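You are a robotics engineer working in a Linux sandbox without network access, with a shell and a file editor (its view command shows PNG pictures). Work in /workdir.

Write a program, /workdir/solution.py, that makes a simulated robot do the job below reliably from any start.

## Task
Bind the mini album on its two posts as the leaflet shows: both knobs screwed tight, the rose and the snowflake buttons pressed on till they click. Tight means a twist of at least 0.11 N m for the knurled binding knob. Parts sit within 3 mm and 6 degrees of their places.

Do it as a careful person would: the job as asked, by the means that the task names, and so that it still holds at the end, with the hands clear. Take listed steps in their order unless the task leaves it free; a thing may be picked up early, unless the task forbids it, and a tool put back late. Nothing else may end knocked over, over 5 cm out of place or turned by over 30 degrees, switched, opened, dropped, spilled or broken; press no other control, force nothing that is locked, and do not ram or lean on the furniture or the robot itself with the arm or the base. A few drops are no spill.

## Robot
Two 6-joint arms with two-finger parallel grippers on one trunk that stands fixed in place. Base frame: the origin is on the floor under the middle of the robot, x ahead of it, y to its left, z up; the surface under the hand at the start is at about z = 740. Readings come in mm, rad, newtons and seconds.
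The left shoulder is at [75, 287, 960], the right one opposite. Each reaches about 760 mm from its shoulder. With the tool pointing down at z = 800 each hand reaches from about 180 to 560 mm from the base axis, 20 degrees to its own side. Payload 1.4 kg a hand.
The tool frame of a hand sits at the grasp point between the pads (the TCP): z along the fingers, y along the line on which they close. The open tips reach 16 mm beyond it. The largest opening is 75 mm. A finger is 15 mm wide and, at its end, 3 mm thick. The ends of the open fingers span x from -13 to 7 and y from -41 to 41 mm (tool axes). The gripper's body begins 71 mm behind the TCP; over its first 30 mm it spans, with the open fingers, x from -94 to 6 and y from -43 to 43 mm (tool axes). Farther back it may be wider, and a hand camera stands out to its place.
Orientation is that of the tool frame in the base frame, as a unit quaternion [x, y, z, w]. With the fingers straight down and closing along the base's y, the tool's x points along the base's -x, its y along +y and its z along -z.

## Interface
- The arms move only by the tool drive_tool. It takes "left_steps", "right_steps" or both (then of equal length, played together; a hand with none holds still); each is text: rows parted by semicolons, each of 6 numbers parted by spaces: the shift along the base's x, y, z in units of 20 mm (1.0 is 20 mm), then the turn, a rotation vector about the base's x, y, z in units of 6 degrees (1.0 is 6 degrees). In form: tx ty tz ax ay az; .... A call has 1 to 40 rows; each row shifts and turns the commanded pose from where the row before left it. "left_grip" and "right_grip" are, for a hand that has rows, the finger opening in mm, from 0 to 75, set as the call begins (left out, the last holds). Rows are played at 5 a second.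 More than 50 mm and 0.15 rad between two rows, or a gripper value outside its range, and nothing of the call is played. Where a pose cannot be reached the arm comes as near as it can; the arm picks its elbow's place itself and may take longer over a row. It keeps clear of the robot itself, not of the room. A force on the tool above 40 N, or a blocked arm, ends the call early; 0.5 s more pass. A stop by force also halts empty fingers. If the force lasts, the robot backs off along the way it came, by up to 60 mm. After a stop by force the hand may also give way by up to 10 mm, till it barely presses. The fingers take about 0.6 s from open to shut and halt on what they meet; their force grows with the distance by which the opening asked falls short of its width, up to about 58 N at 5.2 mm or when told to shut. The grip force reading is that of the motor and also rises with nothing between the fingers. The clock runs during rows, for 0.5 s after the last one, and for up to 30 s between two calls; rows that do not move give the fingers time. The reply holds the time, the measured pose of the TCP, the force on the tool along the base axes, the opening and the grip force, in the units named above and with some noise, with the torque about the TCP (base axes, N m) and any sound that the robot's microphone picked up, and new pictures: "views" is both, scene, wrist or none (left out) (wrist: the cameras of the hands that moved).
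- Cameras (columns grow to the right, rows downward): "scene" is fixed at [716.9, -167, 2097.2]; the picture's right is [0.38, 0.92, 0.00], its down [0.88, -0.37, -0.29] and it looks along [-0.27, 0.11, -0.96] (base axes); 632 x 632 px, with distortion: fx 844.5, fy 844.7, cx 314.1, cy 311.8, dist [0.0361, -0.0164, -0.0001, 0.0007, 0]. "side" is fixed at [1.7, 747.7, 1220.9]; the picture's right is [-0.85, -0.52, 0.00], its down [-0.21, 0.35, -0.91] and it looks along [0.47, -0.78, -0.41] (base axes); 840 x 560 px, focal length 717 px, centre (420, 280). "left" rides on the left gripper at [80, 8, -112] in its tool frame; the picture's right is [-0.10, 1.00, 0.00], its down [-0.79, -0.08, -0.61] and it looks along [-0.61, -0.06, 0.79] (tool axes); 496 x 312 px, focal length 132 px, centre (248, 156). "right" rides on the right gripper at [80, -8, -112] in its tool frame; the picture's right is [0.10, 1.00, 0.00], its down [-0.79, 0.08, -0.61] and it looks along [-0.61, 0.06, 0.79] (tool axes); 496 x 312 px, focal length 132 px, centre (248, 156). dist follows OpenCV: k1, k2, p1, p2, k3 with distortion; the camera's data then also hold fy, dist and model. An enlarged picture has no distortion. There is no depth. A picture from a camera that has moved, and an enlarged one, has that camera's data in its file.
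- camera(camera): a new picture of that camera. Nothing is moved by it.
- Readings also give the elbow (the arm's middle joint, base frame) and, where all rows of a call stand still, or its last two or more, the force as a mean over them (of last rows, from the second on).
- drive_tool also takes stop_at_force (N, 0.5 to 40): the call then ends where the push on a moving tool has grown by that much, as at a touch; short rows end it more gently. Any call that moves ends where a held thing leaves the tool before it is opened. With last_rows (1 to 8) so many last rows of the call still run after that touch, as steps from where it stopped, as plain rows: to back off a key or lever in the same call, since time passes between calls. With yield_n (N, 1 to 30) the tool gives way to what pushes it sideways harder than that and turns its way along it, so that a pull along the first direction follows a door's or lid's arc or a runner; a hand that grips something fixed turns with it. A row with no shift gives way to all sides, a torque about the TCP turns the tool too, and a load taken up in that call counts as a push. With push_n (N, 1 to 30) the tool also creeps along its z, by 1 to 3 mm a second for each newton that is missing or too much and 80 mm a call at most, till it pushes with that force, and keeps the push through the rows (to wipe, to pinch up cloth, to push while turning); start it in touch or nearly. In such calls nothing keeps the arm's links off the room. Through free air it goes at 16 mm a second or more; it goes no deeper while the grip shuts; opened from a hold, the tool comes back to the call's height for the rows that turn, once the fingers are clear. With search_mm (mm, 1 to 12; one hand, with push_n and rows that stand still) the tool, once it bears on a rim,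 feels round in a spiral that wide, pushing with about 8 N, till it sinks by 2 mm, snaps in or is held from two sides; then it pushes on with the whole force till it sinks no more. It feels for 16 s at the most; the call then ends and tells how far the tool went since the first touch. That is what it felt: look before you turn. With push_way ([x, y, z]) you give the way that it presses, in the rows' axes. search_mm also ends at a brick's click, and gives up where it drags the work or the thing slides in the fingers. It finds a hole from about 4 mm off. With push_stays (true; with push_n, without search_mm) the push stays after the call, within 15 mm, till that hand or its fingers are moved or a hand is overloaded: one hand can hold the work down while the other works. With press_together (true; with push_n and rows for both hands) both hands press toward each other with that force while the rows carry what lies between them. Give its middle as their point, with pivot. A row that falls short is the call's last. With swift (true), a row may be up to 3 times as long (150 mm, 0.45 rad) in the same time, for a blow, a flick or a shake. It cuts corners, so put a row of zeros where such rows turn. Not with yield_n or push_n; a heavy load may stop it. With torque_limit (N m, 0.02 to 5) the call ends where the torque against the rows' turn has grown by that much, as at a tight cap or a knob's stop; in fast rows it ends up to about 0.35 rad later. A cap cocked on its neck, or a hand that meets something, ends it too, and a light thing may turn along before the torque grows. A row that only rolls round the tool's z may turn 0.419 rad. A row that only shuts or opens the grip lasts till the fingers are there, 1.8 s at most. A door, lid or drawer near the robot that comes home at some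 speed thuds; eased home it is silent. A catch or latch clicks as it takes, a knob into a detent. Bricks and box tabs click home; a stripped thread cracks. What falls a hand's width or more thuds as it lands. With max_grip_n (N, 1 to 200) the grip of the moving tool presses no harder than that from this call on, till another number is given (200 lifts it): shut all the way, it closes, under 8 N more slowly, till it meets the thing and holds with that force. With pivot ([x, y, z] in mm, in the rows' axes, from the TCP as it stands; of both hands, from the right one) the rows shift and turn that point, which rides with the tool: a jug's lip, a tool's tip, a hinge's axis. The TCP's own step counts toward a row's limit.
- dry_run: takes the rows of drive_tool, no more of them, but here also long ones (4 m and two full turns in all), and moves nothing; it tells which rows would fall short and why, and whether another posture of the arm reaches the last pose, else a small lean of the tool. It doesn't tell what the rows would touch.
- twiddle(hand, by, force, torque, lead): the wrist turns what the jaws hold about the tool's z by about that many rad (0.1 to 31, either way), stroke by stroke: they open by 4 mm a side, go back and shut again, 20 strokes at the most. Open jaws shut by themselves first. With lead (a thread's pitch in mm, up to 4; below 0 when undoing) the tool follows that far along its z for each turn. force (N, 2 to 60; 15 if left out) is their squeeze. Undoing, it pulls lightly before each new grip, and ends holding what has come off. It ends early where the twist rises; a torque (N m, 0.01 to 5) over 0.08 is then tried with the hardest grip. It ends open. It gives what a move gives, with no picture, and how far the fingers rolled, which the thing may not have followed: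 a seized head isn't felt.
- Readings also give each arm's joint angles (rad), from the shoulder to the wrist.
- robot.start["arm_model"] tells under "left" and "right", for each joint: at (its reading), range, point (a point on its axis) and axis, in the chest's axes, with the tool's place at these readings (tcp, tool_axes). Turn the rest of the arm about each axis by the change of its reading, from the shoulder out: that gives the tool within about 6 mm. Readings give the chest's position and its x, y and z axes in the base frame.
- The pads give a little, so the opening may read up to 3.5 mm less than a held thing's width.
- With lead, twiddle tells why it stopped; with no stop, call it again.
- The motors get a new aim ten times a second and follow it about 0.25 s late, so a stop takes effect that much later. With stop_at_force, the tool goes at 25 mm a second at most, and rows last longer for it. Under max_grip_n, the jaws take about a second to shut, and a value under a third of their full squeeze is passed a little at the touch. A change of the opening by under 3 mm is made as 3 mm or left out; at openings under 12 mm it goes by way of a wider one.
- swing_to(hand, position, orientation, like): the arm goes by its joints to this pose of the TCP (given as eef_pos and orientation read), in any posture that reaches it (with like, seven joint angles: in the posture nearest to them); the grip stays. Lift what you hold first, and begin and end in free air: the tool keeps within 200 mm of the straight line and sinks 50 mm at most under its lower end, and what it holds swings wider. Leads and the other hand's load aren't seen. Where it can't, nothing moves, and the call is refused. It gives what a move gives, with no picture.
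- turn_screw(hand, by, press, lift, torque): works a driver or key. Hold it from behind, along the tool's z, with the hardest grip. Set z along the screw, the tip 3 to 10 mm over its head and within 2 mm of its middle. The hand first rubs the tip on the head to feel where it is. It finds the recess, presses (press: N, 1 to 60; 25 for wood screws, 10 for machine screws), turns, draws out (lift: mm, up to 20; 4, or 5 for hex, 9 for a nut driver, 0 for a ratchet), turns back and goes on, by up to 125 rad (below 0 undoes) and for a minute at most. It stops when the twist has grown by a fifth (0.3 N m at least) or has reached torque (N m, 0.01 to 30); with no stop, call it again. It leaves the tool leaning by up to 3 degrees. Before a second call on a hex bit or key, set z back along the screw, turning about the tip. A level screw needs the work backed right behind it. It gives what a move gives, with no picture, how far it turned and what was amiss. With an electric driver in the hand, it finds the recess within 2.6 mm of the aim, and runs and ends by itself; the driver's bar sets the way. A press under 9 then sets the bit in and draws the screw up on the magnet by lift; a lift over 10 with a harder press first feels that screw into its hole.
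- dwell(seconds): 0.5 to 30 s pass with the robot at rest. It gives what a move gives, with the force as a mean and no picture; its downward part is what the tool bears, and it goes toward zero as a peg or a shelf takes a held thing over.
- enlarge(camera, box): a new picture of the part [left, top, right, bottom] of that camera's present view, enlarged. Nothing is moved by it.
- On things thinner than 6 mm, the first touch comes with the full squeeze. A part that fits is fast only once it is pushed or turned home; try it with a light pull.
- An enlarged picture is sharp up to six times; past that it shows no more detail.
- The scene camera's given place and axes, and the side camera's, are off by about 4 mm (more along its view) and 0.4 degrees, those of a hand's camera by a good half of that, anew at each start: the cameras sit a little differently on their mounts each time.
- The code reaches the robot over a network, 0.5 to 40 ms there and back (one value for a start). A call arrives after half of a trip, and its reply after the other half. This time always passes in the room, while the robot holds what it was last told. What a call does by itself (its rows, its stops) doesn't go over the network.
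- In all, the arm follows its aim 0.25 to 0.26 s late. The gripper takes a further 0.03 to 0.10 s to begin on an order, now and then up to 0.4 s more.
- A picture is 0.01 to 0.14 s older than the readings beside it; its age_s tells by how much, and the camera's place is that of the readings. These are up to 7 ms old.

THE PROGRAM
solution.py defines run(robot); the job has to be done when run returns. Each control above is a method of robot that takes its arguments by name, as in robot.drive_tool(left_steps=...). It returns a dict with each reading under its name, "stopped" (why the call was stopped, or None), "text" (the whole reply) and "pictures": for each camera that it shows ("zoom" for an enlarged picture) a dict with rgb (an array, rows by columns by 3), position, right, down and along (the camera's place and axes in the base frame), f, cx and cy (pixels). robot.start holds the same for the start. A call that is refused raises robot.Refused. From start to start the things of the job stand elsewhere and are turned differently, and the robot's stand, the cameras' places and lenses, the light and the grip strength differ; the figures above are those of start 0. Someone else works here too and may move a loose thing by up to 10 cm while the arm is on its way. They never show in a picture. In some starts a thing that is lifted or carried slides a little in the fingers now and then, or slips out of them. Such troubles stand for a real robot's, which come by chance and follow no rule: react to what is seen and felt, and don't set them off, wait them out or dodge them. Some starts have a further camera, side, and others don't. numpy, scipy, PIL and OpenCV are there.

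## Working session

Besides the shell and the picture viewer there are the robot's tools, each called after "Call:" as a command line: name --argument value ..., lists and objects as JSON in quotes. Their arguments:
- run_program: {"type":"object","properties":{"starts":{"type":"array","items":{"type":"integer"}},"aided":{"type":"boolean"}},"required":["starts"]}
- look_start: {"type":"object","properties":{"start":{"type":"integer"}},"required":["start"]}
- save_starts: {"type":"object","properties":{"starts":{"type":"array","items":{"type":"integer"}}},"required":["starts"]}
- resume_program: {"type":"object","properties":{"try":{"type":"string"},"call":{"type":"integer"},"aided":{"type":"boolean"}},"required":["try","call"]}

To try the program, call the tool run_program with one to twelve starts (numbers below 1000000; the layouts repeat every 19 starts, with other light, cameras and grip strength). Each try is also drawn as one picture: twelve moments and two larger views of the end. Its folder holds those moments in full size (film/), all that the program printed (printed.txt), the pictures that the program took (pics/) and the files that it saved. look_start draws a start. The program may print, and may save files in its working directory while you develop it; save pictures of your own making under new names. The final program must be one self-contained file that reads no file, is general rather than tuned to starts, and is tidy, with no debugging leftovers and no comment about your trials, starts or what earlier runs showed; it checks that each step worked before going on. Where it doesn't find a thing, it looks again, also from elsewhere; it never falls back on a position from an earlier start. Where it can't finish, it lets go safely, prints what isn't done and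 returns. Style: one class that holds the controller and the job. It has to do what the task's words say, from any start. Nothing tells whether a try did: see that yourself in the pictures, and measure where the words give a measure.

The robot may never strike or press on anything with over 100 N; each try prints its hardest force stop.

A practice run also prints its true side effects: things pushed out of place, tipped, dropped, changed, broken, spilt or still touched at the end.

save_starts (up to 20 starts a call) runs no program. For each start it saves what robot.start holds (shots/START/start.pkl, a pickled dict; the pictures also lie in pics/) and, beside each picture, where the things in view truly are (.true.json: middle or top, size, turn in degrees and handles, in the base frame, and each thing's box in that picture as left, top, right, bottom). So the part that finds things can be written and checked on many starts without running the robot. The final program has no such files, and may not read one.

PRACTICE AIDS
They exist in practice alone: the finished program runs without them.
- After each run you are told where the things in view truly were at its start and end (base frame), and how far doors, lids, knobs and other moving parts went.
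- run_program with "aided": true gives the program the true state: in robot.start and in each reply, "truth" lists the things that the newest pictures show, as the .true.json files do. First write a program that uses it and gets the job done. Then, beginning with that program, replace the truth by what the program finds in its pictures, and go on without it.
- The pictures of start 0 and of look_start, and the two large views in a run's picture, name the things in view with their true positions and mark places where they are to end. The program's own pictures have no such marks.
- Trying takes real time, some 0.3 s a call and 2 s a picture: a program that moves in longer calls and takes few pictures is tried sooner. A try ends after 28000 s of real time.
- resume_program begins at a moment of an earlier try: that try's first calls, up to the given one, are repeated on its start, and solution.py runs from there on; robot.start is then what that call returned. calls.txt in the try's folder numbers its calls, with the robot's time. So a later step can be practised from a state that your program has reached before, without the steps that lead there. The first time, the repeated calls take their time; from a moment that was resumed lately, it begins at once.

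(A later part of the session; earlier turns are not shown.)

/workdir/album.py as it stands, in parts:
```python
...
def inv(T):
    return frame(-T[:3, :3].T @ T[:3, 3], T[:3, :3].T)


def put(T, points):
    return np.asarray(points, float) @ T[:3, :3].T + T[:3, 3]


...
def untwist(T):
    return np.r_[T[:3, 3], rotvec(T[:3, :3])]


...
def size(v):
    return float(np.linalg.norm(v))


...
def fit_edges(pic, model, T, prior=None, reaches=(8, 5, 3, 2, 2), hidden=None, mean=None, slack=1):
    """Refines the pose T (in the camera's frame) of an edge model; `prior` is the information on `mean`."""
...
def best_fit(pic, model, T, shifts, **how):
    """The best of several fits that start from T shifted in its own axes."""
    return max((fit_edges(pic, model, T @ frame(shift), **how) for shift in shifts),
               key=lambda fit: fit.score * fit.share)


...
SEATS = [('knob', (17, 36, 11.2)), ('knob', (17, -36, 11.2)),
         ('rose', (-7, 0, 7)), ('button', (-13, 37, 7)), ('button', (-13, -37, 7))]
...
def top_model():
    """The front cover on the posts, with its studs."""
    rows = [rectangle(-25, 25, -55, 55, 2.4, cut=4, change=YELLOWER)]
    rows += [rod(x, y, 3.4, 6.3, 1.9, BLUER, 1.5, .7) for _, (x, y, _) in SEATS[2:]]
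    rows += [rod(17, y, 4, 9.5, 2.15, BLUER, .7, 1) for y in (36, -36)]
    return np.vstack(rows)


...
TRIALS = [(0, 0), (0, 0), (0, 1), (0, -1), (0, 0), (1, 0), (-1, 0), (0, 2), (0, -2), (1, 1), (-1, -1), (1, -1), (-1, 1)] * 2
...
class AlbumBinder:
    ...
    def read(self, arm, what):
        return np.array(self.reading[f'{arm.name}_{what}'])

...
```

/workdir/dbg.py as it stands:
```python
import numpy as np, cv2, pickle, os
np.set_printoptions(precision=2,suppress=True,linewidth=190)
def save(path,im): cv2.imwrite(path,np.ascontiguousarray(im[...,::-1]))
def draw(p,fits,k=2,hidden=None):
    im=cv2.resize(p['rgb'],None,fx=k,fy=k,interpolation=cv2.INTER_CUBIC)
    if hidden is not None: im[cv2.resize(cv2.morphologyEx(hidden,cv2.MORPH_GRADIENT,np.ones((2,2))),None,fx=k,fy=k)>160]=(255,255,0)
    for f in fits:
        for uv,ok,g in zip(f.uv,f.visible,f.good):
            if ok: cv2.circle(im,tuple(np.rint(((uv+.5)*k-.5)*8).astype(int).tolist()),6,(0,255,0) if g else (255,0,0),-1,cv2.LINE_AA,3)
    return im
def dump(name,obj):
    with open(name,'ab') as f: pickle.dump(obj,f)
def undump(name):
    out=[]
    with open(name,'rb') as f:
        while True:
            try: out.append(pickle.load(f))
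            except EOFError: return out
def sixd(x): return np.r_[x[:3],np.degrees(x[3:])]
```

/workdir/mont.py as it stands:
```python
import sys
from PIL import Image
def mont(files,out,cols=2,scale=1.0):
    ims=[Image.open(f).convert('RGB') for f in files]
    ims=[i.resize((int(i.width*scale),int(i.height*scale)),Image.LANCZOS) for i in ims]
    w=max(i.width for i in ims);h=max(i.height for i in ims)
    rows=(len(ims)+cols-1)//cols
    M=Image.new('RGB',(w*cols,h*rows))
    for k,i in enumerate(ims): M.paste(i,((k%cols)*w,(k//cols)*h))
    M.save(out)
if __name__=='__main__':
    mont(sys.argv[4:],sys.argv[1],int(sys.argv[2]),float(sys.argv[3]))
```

View /workdir/tmp/m.png

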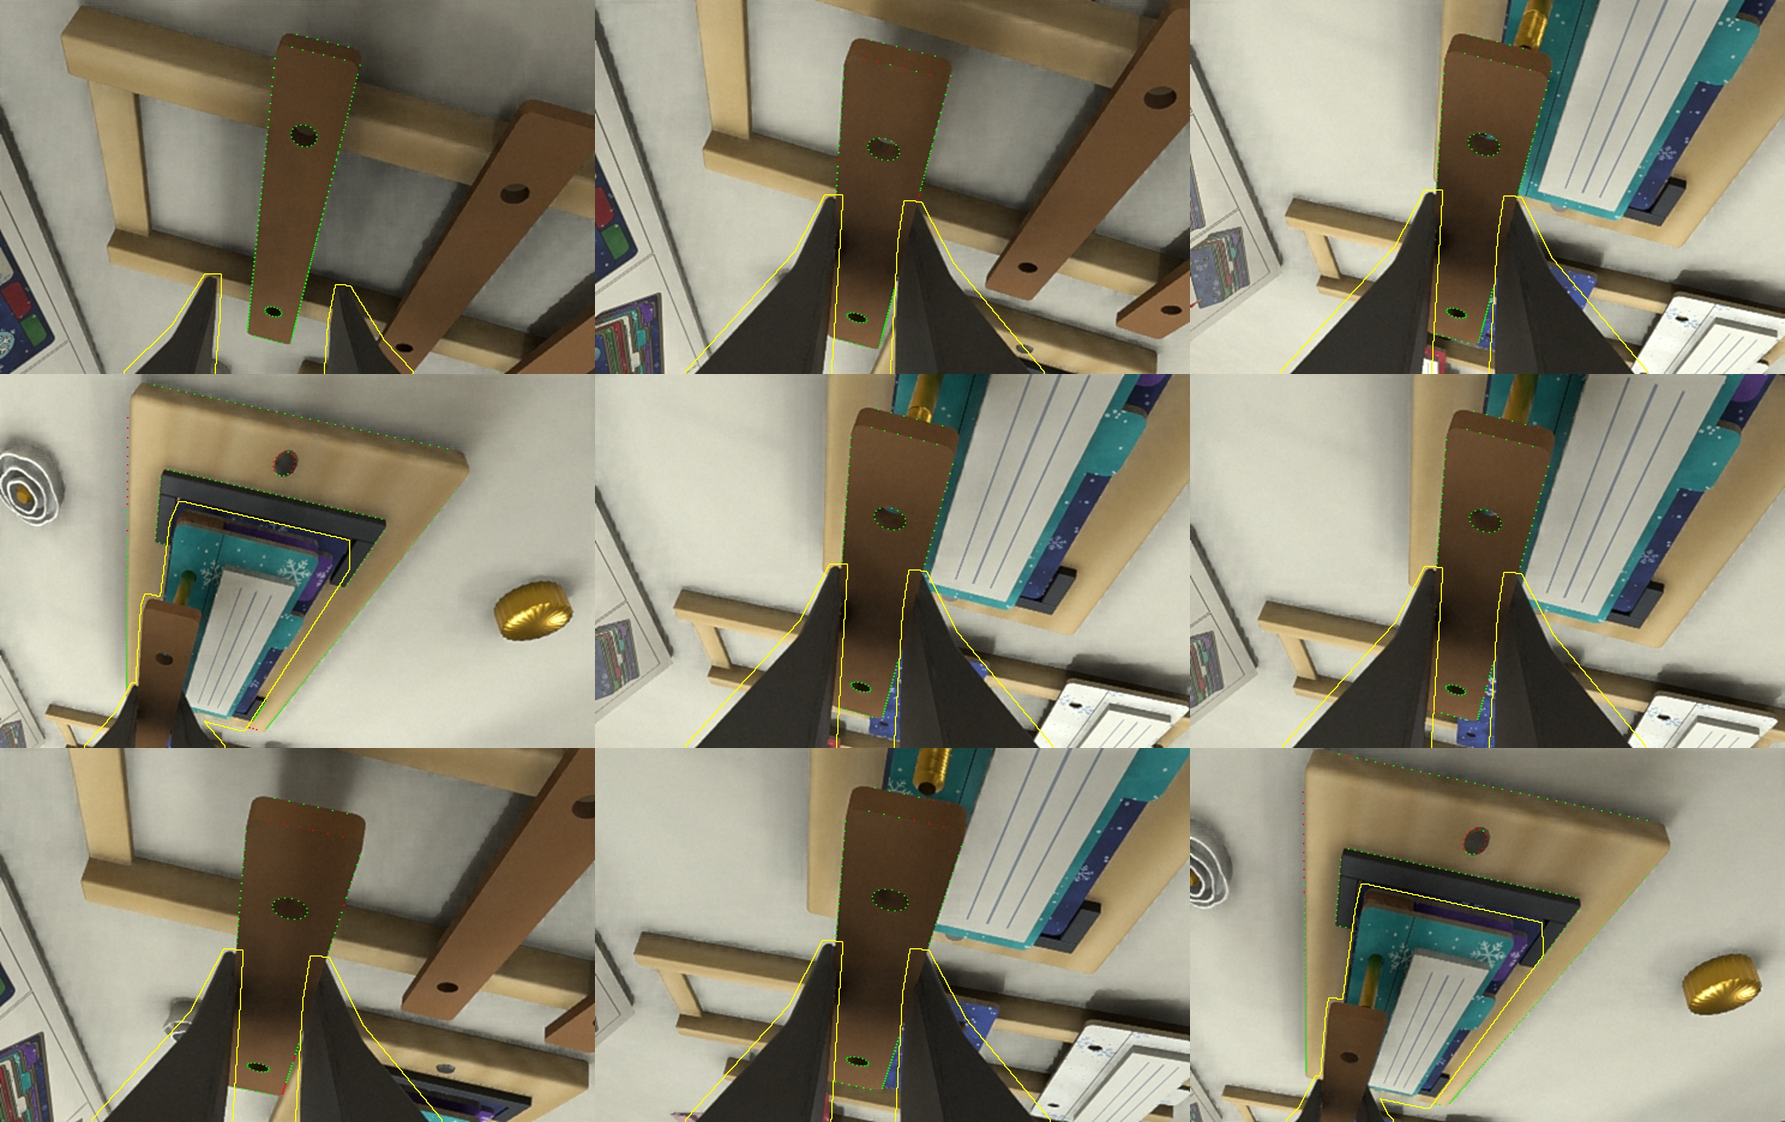

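```bash
cd /workdir; cat > tmp/sd3.py <<'E'
import sys,glob,re
import numpy as np
sys.path.insert(0,'/workdir')
from album import TRIALS
from scipy.optimize import minimize
rows=[]
for run in sys.argv[1:]:
  for f in sorted(glob.glob(f'runs/{run}_start*/log.txt')):
    txt=open(f).read()
    for sec in txt.split('===== ')[1:]:
        k=sec.split()[0]
        if k in('knob','rose','button','END'): continue
        for att in sec.split('plan leans=')[1:]:
            d=re.findall(r'dip miss=\[([^\]]*)\] at=\[([^\]]*)\] z=(\S+)',att)
            if not d: continue
            arm=re.findall(r'held (\w+)',att)[0]; lean=list(map(int,att.split(']')[0][1:].split()))
            for i,(m,a,z) in enumerate(d):
                m=np.array(m.split(),float); a=np.array(a.split(),float)
                rows.append((k=='spacer',arm=='left',lean[1],i,*(np.array(TRIALS[i])-m[:2]),m[5],*(np.array(TRIALS[i])+a),float(z),int(f.split('start')[1].split('/')[0])))
R=np.array(rows,float); np.set_printoptions(precision=2,suppress=True)
for name,sel in (('spacer R b<6',(R[:,0]==1)&(R[:,1]==0)&(R[:,2]<6)),('spacer R b>=6',(R[:,0]==1)&(R[:,1]==0)&(R[:,2]>=6)),('page L',(R[:,0]==0)&(R[:,1]==1)),('page R',(R[:,0]==0)&(R[:,1]==0)),('spacer L',(R[:,0]==1)&(R[:,1]==1))):
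    S=R[sel]; ok=S[:,9]<-2
    if len(S)<5: continue
    def nll(p):
        r=np.hypot(S[:,4]-p[0],S[:,5]-p[1]); q=1/(1+np.exp((r-p[2])/abs(p[3]))); q=np.clip(q,1e-4,1-1e-4)
        return -np.sum(np.log(np.where(ok,q,1-q)))+.5*(p[0]**2+p[1]**2)
    p=minimize(nll,[0,0,1,.5],method='Nelder-Mead').x
    print(name,len(S),'ok',ok.sum(),'first-dip ok %.2f'%ok[S[:,3]==0].mean(),'fit',p,'land ok',S[ok,4:6].mean(0),'land fail',S[~ok,4:6].mean(0),'at ok',S[ok,7:9].mean(0),S[ok,7:9].std(0),'at fail',S[~ok,7:9].mean(0), 'yaw ok/fail',S[ok,6].mean().round(2),S[~ok,6].mean().round(2))
    for st in np.unique(S[:,10]):
        s=S[(S[:,10]==st)&ok]
        if name.startswith(('spacer R','page L')) and len(s)>2: print('    ',int(st),s[:,7:9].mean(0),s[:,7:9].std(0),(S[:,10]==st).sum(),end=';')
    print()
E
python tmp/sd3.py 031 037
```

```text
spacer R b<6 121 ok 67 first-dip ok 0.60 fit [0.59 0.06 1.   0.66] land ok [ 0.02 -0.02] land fail [-0.14  0.03] at ok [-0.89 -0.54] [0.48 0.51] at fail [-0.32 -0.03] yaw ok/fail -0.01 -0.01
     61 [-0.98 -0.21] [0.34 0.31] 10;     62 [-0.74 -0.35] [0.26 0.32] 7;     66 [-0.42 -0.68] [0.46 0.26] 8;     68 [-1.16 -0.62] [0.46 0.49] 7;     69 [-1.13 -0.67] [0.57 0.31] 16;     73 [-1.28 -0.62] [0.65 0.34] 7;     75 [-0.56 -0.38] [0.3 0.5] 10;     76 [-0.55 -0.35] [0.36 0.4 ] 8;     88 [-0.84 -0.03] [0.37 0.27] 7;     90 [-0.89 -0.38] [0.37 0.21] 6;     123 [-1.15 -0.63] [0.28 0.38] 11;     126 [-0.9  -1.35] [0.41 0.86] 16;     137 [-0.98 -0.85] [0.31 0.26] 6;
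spacer R b>=6 176 ok 40 first-dip ok 0.31 fit [-0.03 -0.85  0.25  0.65] land ok [-0.03 -0.34] land fail [-0.04 -0.04] at ok [-0.63 -0.74] [0.51 0.71] at fail [0.39 0.25] yaw ok/fail -0.0 -0.06
     70 [-0.89 -1.35] [0.45 0.83] 30;     72 [-0.86 -0.47] [0.43 0.35] 19;     74 [-0.33 -0.53] [0.45 0.2 ] 11;     77 [-0.21 -0.06] [0.34 0.14] 9;     78 [-1.03 -0.63] [0.23 0.9 ] 9;     83 [-0.55 -0.72] [0.46 0.5 ] 18;     89 [-0.64 -1.47] [0.69 0.31] 71;     112 [-0.55 -0.66] [0.27 0.67] 9;
page L 205 ok 125 first-dip ok 0.72 fit [0.05 0.15 0.81 0.43] land ok [-0.06  0.05] land fail [-0.08 -0.09] at ok [-0.82  0.55] [0.46 0.5 ] at fail [ 0.25 -0.49] yaw ok/fail 0.02 0.03
     61 [-0.79  0.65] [0.26 0.48] 7;     62 [-0.76  0.62] [0.35 0.42] 9;     66 [-1.1   0.65] [0.07 0.31] 6;     68 [-0.3   0.55] [0.61 0.5 ] 20;     69 [-0.81  0.5 ] [0.2  0.18] 6;     70 [-0.65  0.78] [0.52 0.63] 10;     72 [-0.78  0.19] [0.4  0.44] 7;     73 [-0.83  0.42] [0.32 0.33] 12;     74 [-1.07  0.56] [0.37 0.52] 7;     75 [-1.06  0.65] [0.66 0.22] 6;     76 [-0.52  0.67] [0.46 0.29] 21;     77 [-0.71  0.62] [0.56 0.72] 7;     78 [-0.78  0.68] [0.39 0.44] 8;     83 [-0.98  0.12] [0.58 0.59] 7;     88 [-0.51  0.43] [0.26 0.45] 8;     89 [-0.89  0.13] [0.53 0.48] 7;     90 [-0.59  0.83] [0.36 0.52] 20;     112 [-0.98  0.31] [0.28 0.46] 8;     123 [-1.22  0.97] [0.26 0.24] 7;     126 [-0.97  0.49] [0.15 0.47] 10;     137 [-0.86  0.63] [0.32 0.43] 8;
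page R 7 ok 4 first-dip ok 0.25 fit [ 0.65  0.22  0.97 -0.19] land ok [ 0.13 -0.02] land fail [-0.34  0.08] at ok [-0.86 -0.53] [0.18 0.36] at fail [-0.24  0.03] yaw ok/fail -0.03 0.04
```

```bash
cd /workdir; awk '/===== button/{n++} n==2' runs/037_start123/log.txt | grep -v "aim miss" | cut -c1-130 | head -90; echo; awk '/===== knob/{n++} n==1' runs/037_start126/log.txt | grep -v "aim miss" | cut -c1-130 | head -24; echo;  awk '/===== knob/{n++} n==2' runs/037_start77/log.txt | grep -v "aim miss" | cut -c1-130 | head -44
```

```text
===== button t=1271 wall=3542 cpu=125 calls=611 21:30
   plan leans=[20.  0.] cost=0.07 relay=0
[114] button right 1.00 28 [ 0.02 -1.44  1.11 -0.   -0.    0.  ]
[115] button right 0.51 6 [ 0.4   2.6   0.06 -0.   -0.   -0.  ]
[116] button right 0.87 25 [ 0.18  1.43  1.27 -0.   -0.   -0.  ]
   touch miss=[ 2.97 -1.01  0.58 -0.05 -0.08  0.12]
[117] button right 0.88 20 [-0.52 -1.83  0.02  0.    0.    0.  ]
   at miss=[-3.21 -0.16 -0.    0.    0.    0.  ]
   touch miss=[-2.68 -1.69  0.39 -0.18  0.42  0.08]
[118] button right 0.88 28 [ 0.16 -0.16 -0.04 -0.    0.    0.  ]
   at miss=[ 4.88 -0.11  0.08  0.    0.    0.  ]
EVENT t=1293 None stopped in row 4 (right hand): the force on the tool passed its limit at 40 N (the readings are from after the s
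   touch miss=[ 3.86  0.09  1.79  0.04 -0.46  0.15]
[119] button right 0.90 21 [ 0.04  0.14  0.04  0.   -0.    0.  ]
   at miss=[-5.02 -0.1  -0.01  0.    0.    0.  ]
   touch miss=[-2.03 -0.07  0.96 -0.34  1.02  0.07]
[120] button right 0.87 25 [ 0.08  0.39 -0.04  0.   -0.   -0.  ]
   at miss=[ 4.19 -0.86  0.18  0.    0.    0.  ]
   plan leans=[30.  0.] cost=1.11 relay=0
[121] button left 1.00 35 [ 0.54  0.85  0.63  0.   -0.   -0.  ]
[122] button left 1.00 29 [ 0.29 -0.    0.72  0.   -0.   -0.  ]
   touch miss=[ 1.06  1.01  0.61  0.8  -0.06  0.48]
[123] button left 0.99 32 [-0.29 -0.36 -0.03  0.   -0.   -0.  ]
   at miss=[ 0.3  -1.94  0.1   0.    0.    0.  ]
   shut w=15.0
[124] carried left 0.96 33 [-1.07  0.07  0.03  0.01 -0.02  0.  ]
[125] jig left 0.88 55 [-0.82  0.15 -0.63  0.2  -0.34  0.17]
[126] carried left 1.00 27 [-0.13 -0.03  0.03  0.01  0.01  0.  ]
[127] cover left 0.97 44 [ 0.73 -0.03  0.43  0.02 -0.06  0.75]
   dip miss=[ 0.11 -0.27 -0.   -0.38 -0.42 -0.04] at=[0.92 0.15] z=-0.13
[128] carried left 0.98 28 [-0.05  0.    0.02  0.01  0.02 -0.  ]
[129] cover left 0.75 37 [ 2.21  0.26  0.03  0.01 -0.01  0.81]
   dip miss=[ 0.36 -0.13 -0.   -0.51 -0.64 -0.57] at=[ 0.83 -0.36] z=0.34
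[130] carried left 1.00 28 [ 0.31 -0.04  0.05  0.   -0.   -0.  ]
[131] cover left 0.67 37 [ 2.46  0.31  0.03  0.   -0.01  0.86]
   dip miss=[ 0.01 -0.49 -0.   -0.51 -0.9  -0.47] at=[ 1.61 -0.43] z=0.39
[132] carried left 1.00 23 [ 0.34 -0.03  0.07 -0.   -0.01 -0.  ]
[133] cover left 0.65 33 [ 2.4  -0.77  0.15 -0.02 -0.01  0.9 ]
   dip miss=[ 0.31 -0.11 -0.   -0.23 -0.93 -0.27] at=[ 0.84 -0.19] z=-0.11
[134] carried left 0.93 23 [-0.12  0.    0.06 -0.    0.   -0.  ]
[135] cover left 0.73 38 [ 2.38  0.33  0.07  0.   -0.    0.84]
   dip miss=[-0.11 -0.62 -0.   -0.42 -0.93 -0.09] at=[0.85 0.71] z=0.32
[136] carried left 0.96 23 [ 0.25 -0.04  0.06 -0.   -0.   -0.  ]
[137] cover left 0.66 38 [ 2.23  0.27  0.03 -0.   -0.    0.87]
   dip miss=[-0.02 -0.15 -0.   -0.11 -0.97 -0.18] at=[ 0.7  -0.13] z=-0.01
[138] carried left 0.98 23 [-0.09  0.01  0.05  0.    0.   -0.  ]
[139] cover left 0.67 37 [ 2.27  0.16  0.12 -0.   -0.    0.85]
   dip miss=[ 0.43 -0.47 -0.   -0.16 -1.27  0.04] at=[ 1.12 -0.15] z=-0.22
[140] carried left 1.00 22 [-0.11  0.07  0.06 -0.   -0.   -0.  ]
[141] cover left 0.67 36 [ 2.21  0.39  0.03  0.02 -0.01  0.82]
   dip miss=[ 0.43 -0.12 -0.   -0.15 -1.18  0.08] at=[ 1.42 -0.72] z=0.1
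[142] carried left 1.00 26 [-0.1  -0.    0.07  0.01 -0.01  0.  ]
[143] cover left 0.64 36 [ 2.71  0.36  0.02  0.01 -0.    0.87]
   dip miss=[ 0.16 -0.38 -0.   -0.3  -1.14  0.14] at=[0.81 0.62] z=-0.02
[144] carried left 1.00 27 [-0.09  0.    0.06  0.01 -0.    0.  ]
[145] cover left 0.69 38 [ 2.45  0.47  0.07  0.01 -0.01  0.84]
   dip miss=[ 0.14  0.17 -0.    0.01 -1.26  0.07] at=[ 1.57 -0.47] z=0.38
[146] carried left 1.00 23 [ 0.36 -0.06  0.05  0.   -0.   -0.  ]
[147] cover left 1.00 47 [ 0.66  0.13  1.2   0.03 -0.04  0.91]
   dip miss=[-0.63  0.02 -0.    0.14 -1.53  0.44] at=[ 2.08 -1.05] z=-1.28
[148] carried left 0.98 28 [-0.66  0.07  0.04  0.01  0.01  0.  ]
[149] cover left 0.66 37 [ 2.38  0.29  0.03  0.02 -0.01  0.83]
   dip miss=[ 0.25  0.04 -0.   -0.26 -1.39  0.07] at=[ 0.74 -0.53] z=0.32
   plan leans=[15.  0.] cost=1.27 relay=0
[150] button right 1.00 29 [ 2.53 -5.69  0.95 -0.   -0.    0.  ]
[151] button right 0.89 26 [-0.52  1.04  1.67  0.   -0.    0.  ]
   touch miss=[-0.76 -1.06  0.87 -0.17  0.51  0.  ]
[152] button right 0.87 21 [-0.16  0.24  0.03  0.   -0.    0.  ]
   at miss=[0.97 1.13 0.06 0.   0.   0.  ]
   shut w=15.0
[153] carried right 1.00 34 [-0.08 -0.02  0.02  0.   -0.   -0.  ]
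[154] jig right 0.75 57 [-0.29  0.88 -0.39  0.15  0.06  0.03]
[155] carried right 1.00 16 [-0.17  0.    0.02  0.    0.01 -0.  ]
[156] cover right 1.00 46 [-0.64 -0.58 -0.2  -0.    0.01  0.84]
   dip miss=[-0.06 -0.04 -0.    0.43 -0.03 -0.01] at=[-0.63 -0.22] z=-1.55
[157] carried right 0.98 18 [-0.58 -0.08  0.02  0.    0.01  0.  ]
[158] cover right 0.96 37 [-0.07  0.32  0.24  0.01 -0.04  0.65]
   dip miss=[ 0.57  0.76 -0.    0.21 -0.12  0.12] at=[-2.62 -1.65] z=-2.67
EVENT t=1556 snap None
   press f=7 F=[1.  0.3 4.9] snaps=1 at=[-2.45 -2.   -4.22]
   press f=12 F=[ 0.1  0.8 10.2] snaps=1 at=[-3.08 -2.02 -4.97]
===== END todo [] t=1566 wall=4089 cpu=145

===== knob t=853 wall=1748 cpu=114 calls=494 20:59
   plan leans=[25.  0.] cost=0.26 relay=0
[102] knob right 0.00 0 [-4.   2.5  0.   0.   0.   0. ]
[103] knob right 0.00 0 [-4.5  4.   0.   0.   0.   0. ]
   lost t=864.9
SURVEY jig [433.   1. 752.   0.   0.   0.] button[366 -91   0 740] button[ 228 -251    0  740] rose[ 257 -152    0  740] knob[ 440
   plan leans=[20.  0.] cost=1.48 relay=0
[105] knob right 1.00 18 [ 2.   -1.15  0.38 -0.    0.    0.  ]
[106] knob right 1.00 12 [ 0.07  0.2   0.49  0.    0.   -0.  ]
   touch miss=[ 0.06 -1.14  1.19 -0.    0.32 -0.1 ]
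[107] knob right 0.99 12 [-1.24  0.51  0.01  0.    0.    0.  ]
   at miss=[-1.25  1.66  0.03  0.    0.    0.  ]
   shut w=16.9
[108] carried right 1.00 9 [ 0.01  0.18 -0.01 -0.    0.    0.  ]
[109] jig right 1.00 37 [-0.08 -0.24 -0.31 -1.4   1.83 -0.24]
[110] carried right 0.90 7 [-0.08  0.04 -0.01 -0.    0.    0.  ]
[111] cover right 0.85 62 [-0.82 -0.46 -0.23  0.    0.01 -0.23]
   dip miss=[ 0.1   0.36 -0.    0.48 -0.22 -0.29] at=[-0.6   0.37] z=-3.41
   stroke turns=0.17 angle=-119.82 w=16.9 stop=0 at=[1.03 0.7  1.83]
   stroke turns=0.5 angle=-119.86 w=17.2 stop=0 at=[ 0.97  0.66 -0.77]
   stroke turns=0.83 angle=-120.04 w=17.4 stop=0 at=[0.61 0.56 0.08]
   stroke turns=1.17 angle=-120.05 w=16.9 stop=0 at=[ 0.78  0.64 -1.43]
   stroke turns=1.5 angle=-119.5 w=17.2 stop=0 at=[ 1.53  0.07 -2.1 ]
   stroke turns=1.83 angle=-119.88 w=17.2 stop=0 at=[ 1.81  0.24 -2.37]

===== knob t=1054 wall=2661 cpu=128 calls=534 21:14
   plan leans=[35. 15.] cost=2.42 relay=0
[101] knob right 1.00 22 [-1.37  0.28  0.99  0.   -0.    0.  ]
[102] knob right 1.00 26 [-0.71 -0.37  0.96 -0.   -0.    0.  ]
   touch miss=[ 2.26  0.3   2.27 -0.02 -0.78  0.29]
[103] knob right 0.57 14 [-3.85  0.39 -0.02 -0.   -0.    0.  ]
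[104] knob right 0.56 13 [-3.83  0.33 -0.02 -0.   -0.    0.  ]
   plan leans=[30. 15.] cost=4.99 relay=0
[105] knob right 1.00 18 [3.05 0.11 0.29 0.   0.   0.  ]
[106] knob right 0.96 23 [-3.09  0.26  1.32 -0.   -0.   -0.  ]
   touch miss=[ 2.9   0.83  2.19  0.18 -0.69  0.26]
[107] knob right 0.74 16 [-1.91 -0.34 -0.05 -0.   -0.    0.  ]
   at miss=[-5.01  0.54 -0.03  0.    0.    0.  ]
   touch miss=[ 0.42  1.36 -0.5   0.18 -0.51  0.31]
[108] knob right 1.00 21 [ 3.15 -0.05  0.03  0.   -0.    0.  ]
   at miss=[ 3.67 -1.51 -0.1   0.    0.    0.  ]
   touch miss=[ 3.91  2.2   0.46  0.15 -0.87  0.29]
[109] knob right 1.00 20 [-0.84  0.57  0.04 -0.    0.   -0.  ]
   at miss=[-4.2   1.21 -0.04  0.    0.    0.  ]
   touch miss=[ 2.02 -1.79 -0.26  0.07 -0.42 -0.1 ]
[110] knob right 1.00 20 [ 0.79  0.04  0.03  0.   -0.   -0.  ]
   at miss=[ 3.13  2.71 -0.06  0.    0.    0.  ]
   plan leans=[40. 15.] cost=6.26 relay=0
[111] knob right 0.97 26 [-1.47 -0.2   0.39 -0.   -0.    0.  ]
[112] knob right 1.00 25 [ 0.43  0.08  0.64 -0.    0.    0.  ]
   touch miss=[ 0.58 -0.24 -0.11 -0.03 -0.15  0.13]
[113] knob right 0.87 23 [ 0.62 -0.13  0.04 -0.    0.   -0.  ]
   at miss=[ 0.22  0.4  -0.02  0.    0.    0.  ]
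   shut w=17.2
[114] carried right 0.80 14 [-0.55 -0.02  0.    0.    0.01  0.  ]
[115] jig right 0.73 73 [-0.29 -0.52 -1.24 -0.39  0.11 -0.34]
[116] carried right 0.87 11 [-0.17  0.07  0.   -0.01 -0.   -0.  ]
[117] cover right 0.97 91 [0.77 0.24 0.55 0.02 0.13 0.84]
   dip miss=[ 0.31  0.22 -0.   -0.14  0.2  -0.88] at=[-1.12 -0.27] z=-3.31
   stroke turns=0.17 angle=-119.94 w=17.0 stop=0 at=[-0.84 -1.21 -0.67]
   stroke turns=0.5 angle=-119.85 w=17.2 stop=0 at=[-0.21 -1.55 -1.36]
   stroke turns=0.83 angle=-120.11 w=17.2 stop=0 at=[-0.53 -0.96 -0.96]
   stroke turns=1.17 angle=-120.05 w=16.8 stop=0 at=[ 0.08 -1.6  -0.05]
   stroke turns=1.5 angle=-119.72 w=17.2 stop=0 at=[-0.21 -1.25 -0.33]
   stroke turns=1.83 angle=-119.99 w=17.2 stop=0 at=[-0.12 -1.5  -0.15]
   stroke turns=2.17 angle=-120.05 w=16.6 stop=0 at=[ 0.11 -1.39 -0.85]
   stroke turns=2.5 angle=-119.58 w=17.2 stop=0 at=[ 0.39 -1.39 -0.75]
   stroke turns=2.83 angle=-120.09 w=16.8 stop=0 at=[ 0.54 -2.   -1.47]
   stroke turns=3.17 angle=-119.99 w=16.6 stop=0 at=[ 0.63 -2.02 -1.61]
```

```bash
cd /workdir; python mont.py tmp/m.png 2 0.7 runs/037_start123/d1{27,29,47,49}_*.jpg; cat > tmp/cov.py <<'E'
import sys; sys.path.insert(0,'/workdir')
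from devbase import *
import glob,re
cv2.setNumThreads(1)
M=top_model(); tight=np.diag([.01,.01,3,1e5,1e5,100])
for d in sorted(glob.glob('runs/03[17]_start*')):
  if not os.path.exists(d+'/log.pkl'): continue
  for e in undump(f'{d}/log.pkl'):
    if e['tag']=='cover' and e['fit'] and len(e['fit'].uv)==len(M):
        pic=dict(e['pic'],rgb=cv2.imdecode(e['pic']['rgb'],1)); hidden=cv2.imdecode(e['hidden'],0); T=e['T']
        a=best_fit(pic,M,T,[(0,0,0),(1.5,0,0),(-1.5,0,0),(0,1.5,0),(0,-1.5,0)],hidden=hidden,prior=tight,reaches=(5,3,2,2))
        b=best_fit(pic,M,T,[(x,y,z) for x,y in ((0,0),(1.5,0),(-1.5,0),(0,1.5),(0,-1.5)) for z in (-1.2,0,1.2)],hidden=hidden,prior=tight,reaches=(5,3,2,2))
        l=fit_edges(pic,M,T,np.diag([.01,.01,.01,100,100,100]),hidden=hidden)
        f=lambda a:'%.2f %d %s'%(a.share,a.score,np.round(untwist(inv(T)@a.T)[:3],1))
        if a.share<.82 or size((inv(a.T)@b.T)[:2,3])>.6 or abs(untwist(inv(T)@l.T)[2])>1.8: print(d[-8:],e['n'],f(a),'|',f(b),'|',f(l))
E
time python tmp/cov.py
```

```text
_start61 97 0.80 44 [-0.1 -0.5  0.5] | 0.89 47 [-0.4 -0.4  1.1] | 0.87 47 [-0.6 -0.4  1.5]
_start62 85 0.82 42 [-0.5  0.5 -0.2] | 0.82 42 [-0.5  0.5 -0.2] | 0.81 45 [-0.4  0.5 -0.6]
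_start62 113 0.95 29 [0.7 1.5 0.2] | 0.92 31 [-0.5  0.5  1.1] | 0.95 30 [0.5 1.4 0.3]
_start62 115 0.89 27 [1.8 2.4 0.1] | 0.97 33 [0.4 1.4 1.2] | 0.97 33 [0.7 1.6 1. ]
_start62 117 0.95 24 [1.3 2.  0.1] | 0.99 28 [0.1 1.1 1.1] | 0.99 29 [0.8 1.8 0.6]
_start68 141 0.80 26 [ 1.2 -0.3  0.1] | 1.00 32 [ 0.2 -0.8  1.3] | 1.00 35 [ 0.6 -0.6  0.9]
_start69 98 0.81 43 [-0.1 -1.3 -0.4] | 0.81 45 [ 0.3 -0.6 -1. ] | 0.85 47 [ 0.2 -1.  -0.9]
_start69 146 0.89 27 [0.2 1.3 0.7] | 0.90 28 [-0.5  1.1  1.1] | 0.98 28 [-0.1  1.2  1. ]
_start70 137 0.82 61 [0.3 0.2 0.3] | 0.82 61 [-0.   0.4  0.9] | 0.87 72 [0.4 0.2 0.4]
_start72 142 0.82 38 [ 0.8 -0.2  0.4] | 0.96 43 [0.2 0.2 1.1] | 0.96 43 [0.3 0.1 1. ]
_start73 91 0.82 42 [-0.2 -0.2 -0.1] | 0.82 42 [-0.2 -0.2 -0.1] | 0.79 43 [-0.3 -0.1 -0.1]
_start73 116 0.61 21 [ 1.8 -2.2  0. ] | 0.97 31 [ 0.1 -1.5  1.9] | 0.83 29 [-1.7  1.7  3.6]
_start73 125 0.82 22 [ 0.9 -0.8  0.1] | 0.96 25 [-0.  -1.3  1.2] | 0.96 25 [ 0.  -1.3  1.2]
_start73 127 0.82 25 [ 0.4 -0.4  0.1] | 0.91 29 [-0.3 -0.8  0.9] | 0.91 29 [-0.1 -0.7  0.8]
_start74 111 0.85 39 [ 0.  -0.2  0.2] | 0.89 39 [-0.6  0.2  1. ] | 0.96 39 [-0.  -0.2  0.4]
_start74 121 0.85 28 [1.3 0.8 0.1] | 0.92 30 [0.2 0.3 1. ] | 0.93 32 [0.6 0.5 0.8]
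_start75 115 0.98 33 [ 0.6 -0.1  0.5] | 0.94 36 [-0.  -0.3  1.1] | 1.00 38 [ 0.6 -0.1  0.6]
start123 113 0.93 27 [0.4 0.3 0.3] | 0.95 28 [-0.3  0.3  1. ] | 0.95 28 [0.1 0.3 0.6]
start123 129 0.75 28 [2.2 0.3 0. ] | 0.99 34 [ 0.7 -0.3  1.3] | 1.00 35 [ 0.8 -0.2  1.3]
start123 131 0.67 29 [2.4 0.3 0. ] | 0.99 37 [ 0.9 -0.3  1.4] | 1.00 39 [ 1.  -0.2  1.3]
start123 133 0.65 21 [ 2.5 -0.8  0. ] | 0.98 33 [1.  0.1 1.3] | 0.98 35 [1.1 0.1 1.3]
start123 135 0.68 26 [2.4 0.4 0. ] | 0.99 34 [ 0.9 -0.2  1.4] | 0.97 36 [ 1.  -0.2  1.4]
start123 137 0.66 28 [2.2 0.3 0. ] | 0.97 36 [ 0.8 -0.2  1.3] | 0.98 36 [ 0.8 -0.3  1.3]
start123 139 0.66 26 [2.4 0.2 0. ] | 0.99 36 [ 0.9 -0.3  1.3] | 0.98 40 [ 0.9 -0.3  1.4]
start123 141 0.66 29 [2.2 0.4 0. ] | 0.94 34 [ 0.5 -0.2  1.5] | 0.94 36 [ 0.5 -0.2  1.6]
start123 143 0.64 28 [2.7 0.3 0. ] | 0.93 34 [ 0.7 -0.3  1.7] | 0.97 39 [ 0.7 -0.4  1.8]
start123 145 0.65 27 [2.5 0.5 0. ] | 0.99 35 [ 0.7 -0.1  1.6] | 0.97 37 [ 0.7 -0.1  1.7]
start123 147 0.68 27 [ 2.  -0.7  0. ] | 0.97 34 [0.6 0.2 1.2] | 0.99 36 [0.7 0.2 1.3]
start123 149 0.65 27 [2.4 0.3 0. ] | 0.92 35 [ 0.7 -0.3  1.5] | 0.93 36 [ 0.7 -0.3  1.5]
start123 158 0.88 26 [-0.   0.4  0.1] | 1.00 30 [-0.6 -0.1  1.2] | 1.00 30 [-0.5  0.   1. ]
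_start77 100 0.80 58 [-0.1 -0.1 -0.4] | 0.80 58 [-0.1 -0.1 -0.4] | 0.83 61 [-0.2 -0.1 -0.3]
_start78 95 0.80 45 [ 0.8 -0.8  0.1] | 0.80 45 [ 0.8 -0.8  0.1] | 0.81 45 [ 0.7 -0.8  0.2]
_start78 126 0.91 27 [2.1 0.2 0.2] | 1.00 31 [ 1.2 -0.2  0.9] | 1.00 32 [ 1.4 -0.   0.7]
_start88 84 0.81 39 [-0.5  0.5 -0.1] | 0.81 39 [-0.5  0.5 -0.1] | 0.80 40 [ 0.   0.9 -0.8]
_start88 86 0.46 34 [-0.4 -0.4  0.1] | 0.61 37 [-1.3 -0.5  1.8] | 0.85 50 [-1.2 -0.5  2.2]
_start88 88 0.38 25 [ 0.5 -0.8  0. ] | 0.38 26 [-0.1 -1.4  1.2] | 0.82 46 [-2.7 -1.1  7.2]
_start88 90 0.41 26 [-0.2 -1.1 -0. ] | 0.42 28 [ 0.4 -1.1 -1.2] | 0.83 44 [-2.8 -1.1  6. ]
_start88 92 0.45 22 [-0.6 -1.   0. ] | 0.41 26 [-1.2 -0.4  1.3] | 0.83 44 [-2.  -0.8  3.9]
_start88 94 0.46 25 [-0.6 -0.5 -0. ] | 0.46 25 [-1.2 -0.6  1.3] | 0.81 43 [-2.1 -0.5  3.7]
_start88 96 0.39 27 [-0.1 -0.4 -0. ] | 0.39 27 [-0.1 -0.4 -0. ] | 0.81 43 [-3.3 -0.4  7.1]
_start88 98 0.42 27 [-1.6 -0.3 -0. ] | 0.41 28 [-1.  -0.2 -1.2] | 0.87 49 [-4.2 -0.1  5.8]
_start88 100 0.39 25 [-0.3  0.1 -0.1] | 0.39 25 [-0.3  0.1 -0.1] | 0.89 47 [-3.6  0.2  7. ]
_start90 106 0.69 33 [ 1.4 -1.   0.6] | 0.78 38 [ 1.1 -0.9  1.1] | 0.83 39 [ 0.7 -0.7  1.7]
_start90 127 0.78 26 [ 0.8 -0.6 -0. ] | 0.84 28 [ 0.  -0.7  1. ] | 0.91 29 [ 0.1 -0.7  0.7]
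_start90 129 0.77 24 [ 1.3 -0.4  0.2] | 0.89 27 [ 0.4 -0.5  1.3] | 0.88 27 [ 0.3 -0.6  1.3]
_start90 131 0.75 23 [ 1.1 -0.5  0.1] | 0.84 24 [ 0.3 -0.6  1.2] | 0.85 27 [ 0.4 -0.6  1. ]
real	1m35.836s
user	1m9.110s
sys	0m7.763s
```

View /workdir/tmp/m.png

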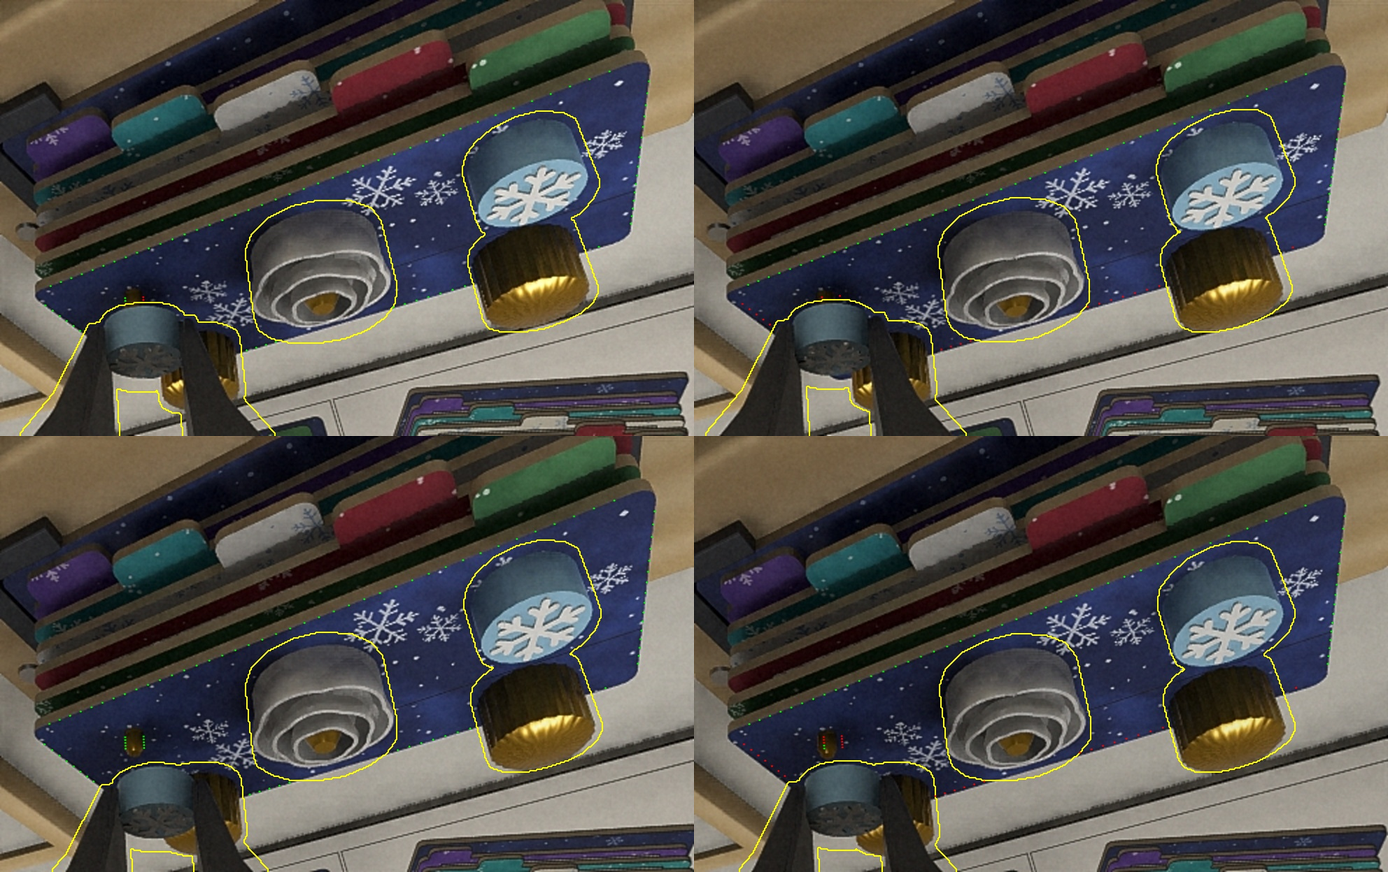

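```bash
cd /workdir; cat > tmp/cov.py <<'E'
import sys; sys.path.insert(0,'/workdir')
from devbase import *
import glob,re
cv2.setNumThreads(1)
M=top_model(); P=np.diag([.01,.01,.15,1000,1000,100]); S=np.array([s for _,s in SEATS]); D=[];Z=[]
for d in sorted(glob.glob('runs/03[17]_start*')):
  if not os.path.exists(d+'/log.pkl'): continue
  last=None
  for e in undump(f'{d}/log.pkl'):
    if e['tag']=='jig': last=None
    if e['tag']=='cover' and e['fit'] and len(e['fit'].uv)==len(M):
        pic=dict(e['pic'],rgb=cv2.imdecode(e['pic']['rgb'],1)); hidden=cv2.imdecode(e['hidden'],0); T=e['T']
        held=put(inv(T)@inv(e['arm'].mount),e['arm'].held[:3,3]); seat=S[np.linalg.norm((S-held)[:,:2],axis=1).argmin()]
        a=best_fit(pic,M,T,[(0,0,0),(1.5,0,0),(-1.5,0,0),(0,1.5,0),(0,-1.5,0),(0,0,1.5),(-2,0,5)],hidden=hidden,prior=P,reaches=(5,3,2,2))
        off=put(inv(T)@a.T,seat)-seat; old=put(inv(T)@e['fit'].T,seat)-seat
        if a.share<.8 or abs(off[2])>1.5 or (last is not None and abs(off[2]-last[2])>.8): print(d[-8:],e['n'],'%.2f %d'%(a.share,a.score),off,'old',old,'step',None if last is None else off-last)
        if last is not None and '88' not in d: D.append(np.r_[off-last,old-lastold])
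        Z.append(np.r_[seat[2],off]); last=off; lastold=old
print(np.std(D,0)); Z=np.array(Z); print(np.median(Z[Z[:,0]>8],0),np.median(Z[Z[:,0]<8],0),Z[Z[:,0]<8].std(0))
E
time python tmp/cov.py
```

```text
_start66 120 0.99 41 [ 1.71 -0.94  0.03] old [ 1.57 -1.03  0.21] step [ 0.08 -0.2   0.81]
_start73 116 0.96 34 [-0.38 -1.57  1.92] old [1.31 0.74 0.01] step [ 0.36 -0.12  1.52]
start123 143 0.96 38 [ 1.26 -0.55  1.73] old [3.27 0.16 0.01] step [ 0.2 -0.1  0.3]
start123 145 0.97 38 [ 1.21 -0.29  1.6 ] old [2.99 0.28 0.06] step [-0.05  0.26 -0.13]
start123 158 1.00 30 [-0.12 -0.21  1.  ] old [0.34 0.17 0.22] step [-0.14  0.43  1.35]
_start88 84 0.80 42 [-0.15  0.98 -0.44] old [-0.21  0.89 -0.43] step None
_start88 86 0.86 50 [-1.18 -0.65  2.77] old [-0.26 -0.64  0.16] step [-1.03 -1.63  3.21]
_start88 88 0.85 46 [-2.98 -1.27  7.96] old [0.61 0.99 0.06] step [-1.8  -0.62  5.19]
_start88 90 0.80 44 [-3.58 -1.17  7.55] old [-0.19 -1.17  0.02] step [-0.6   0.1  -0.41]
_start88 92 0.82 44 [-2.1  -1.24  5.39] old [ 0.08 -1.36  0.03] step [ 1.48 -0.06 -2.16]
_start88 94 0.75 36 [-3.53 -0.22  5.44] old [-0.86 -0.38 -0.04] step [-1.43  1.01  0.06]
_start88 96 0.74 35 [-5.47  0.09  8.93] old [-1.13  0.15  0.07] step [-1.94  0.32  3.48]
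_start88 98 0.89 48 [-6.28  0.17  7.61] old [-2.75  0.27  0.02] step [-0.81  0.08 -1.32]
_start88 100 0.87 45 [-6.1   0.57  8.99] old [-1.75  0.67  0.01] step [0.18 0.4  1.38]
[0.28 0.36 0.46 0.68 0.56 0.34]
[11.2   0.11  0.05  0.24] [ 7.    0.3  -0.42  0.4 ] [0.   0.75 0.67 0.58]
real	0m37.912s
user	0m23.087s
sys	0m2.705s
```

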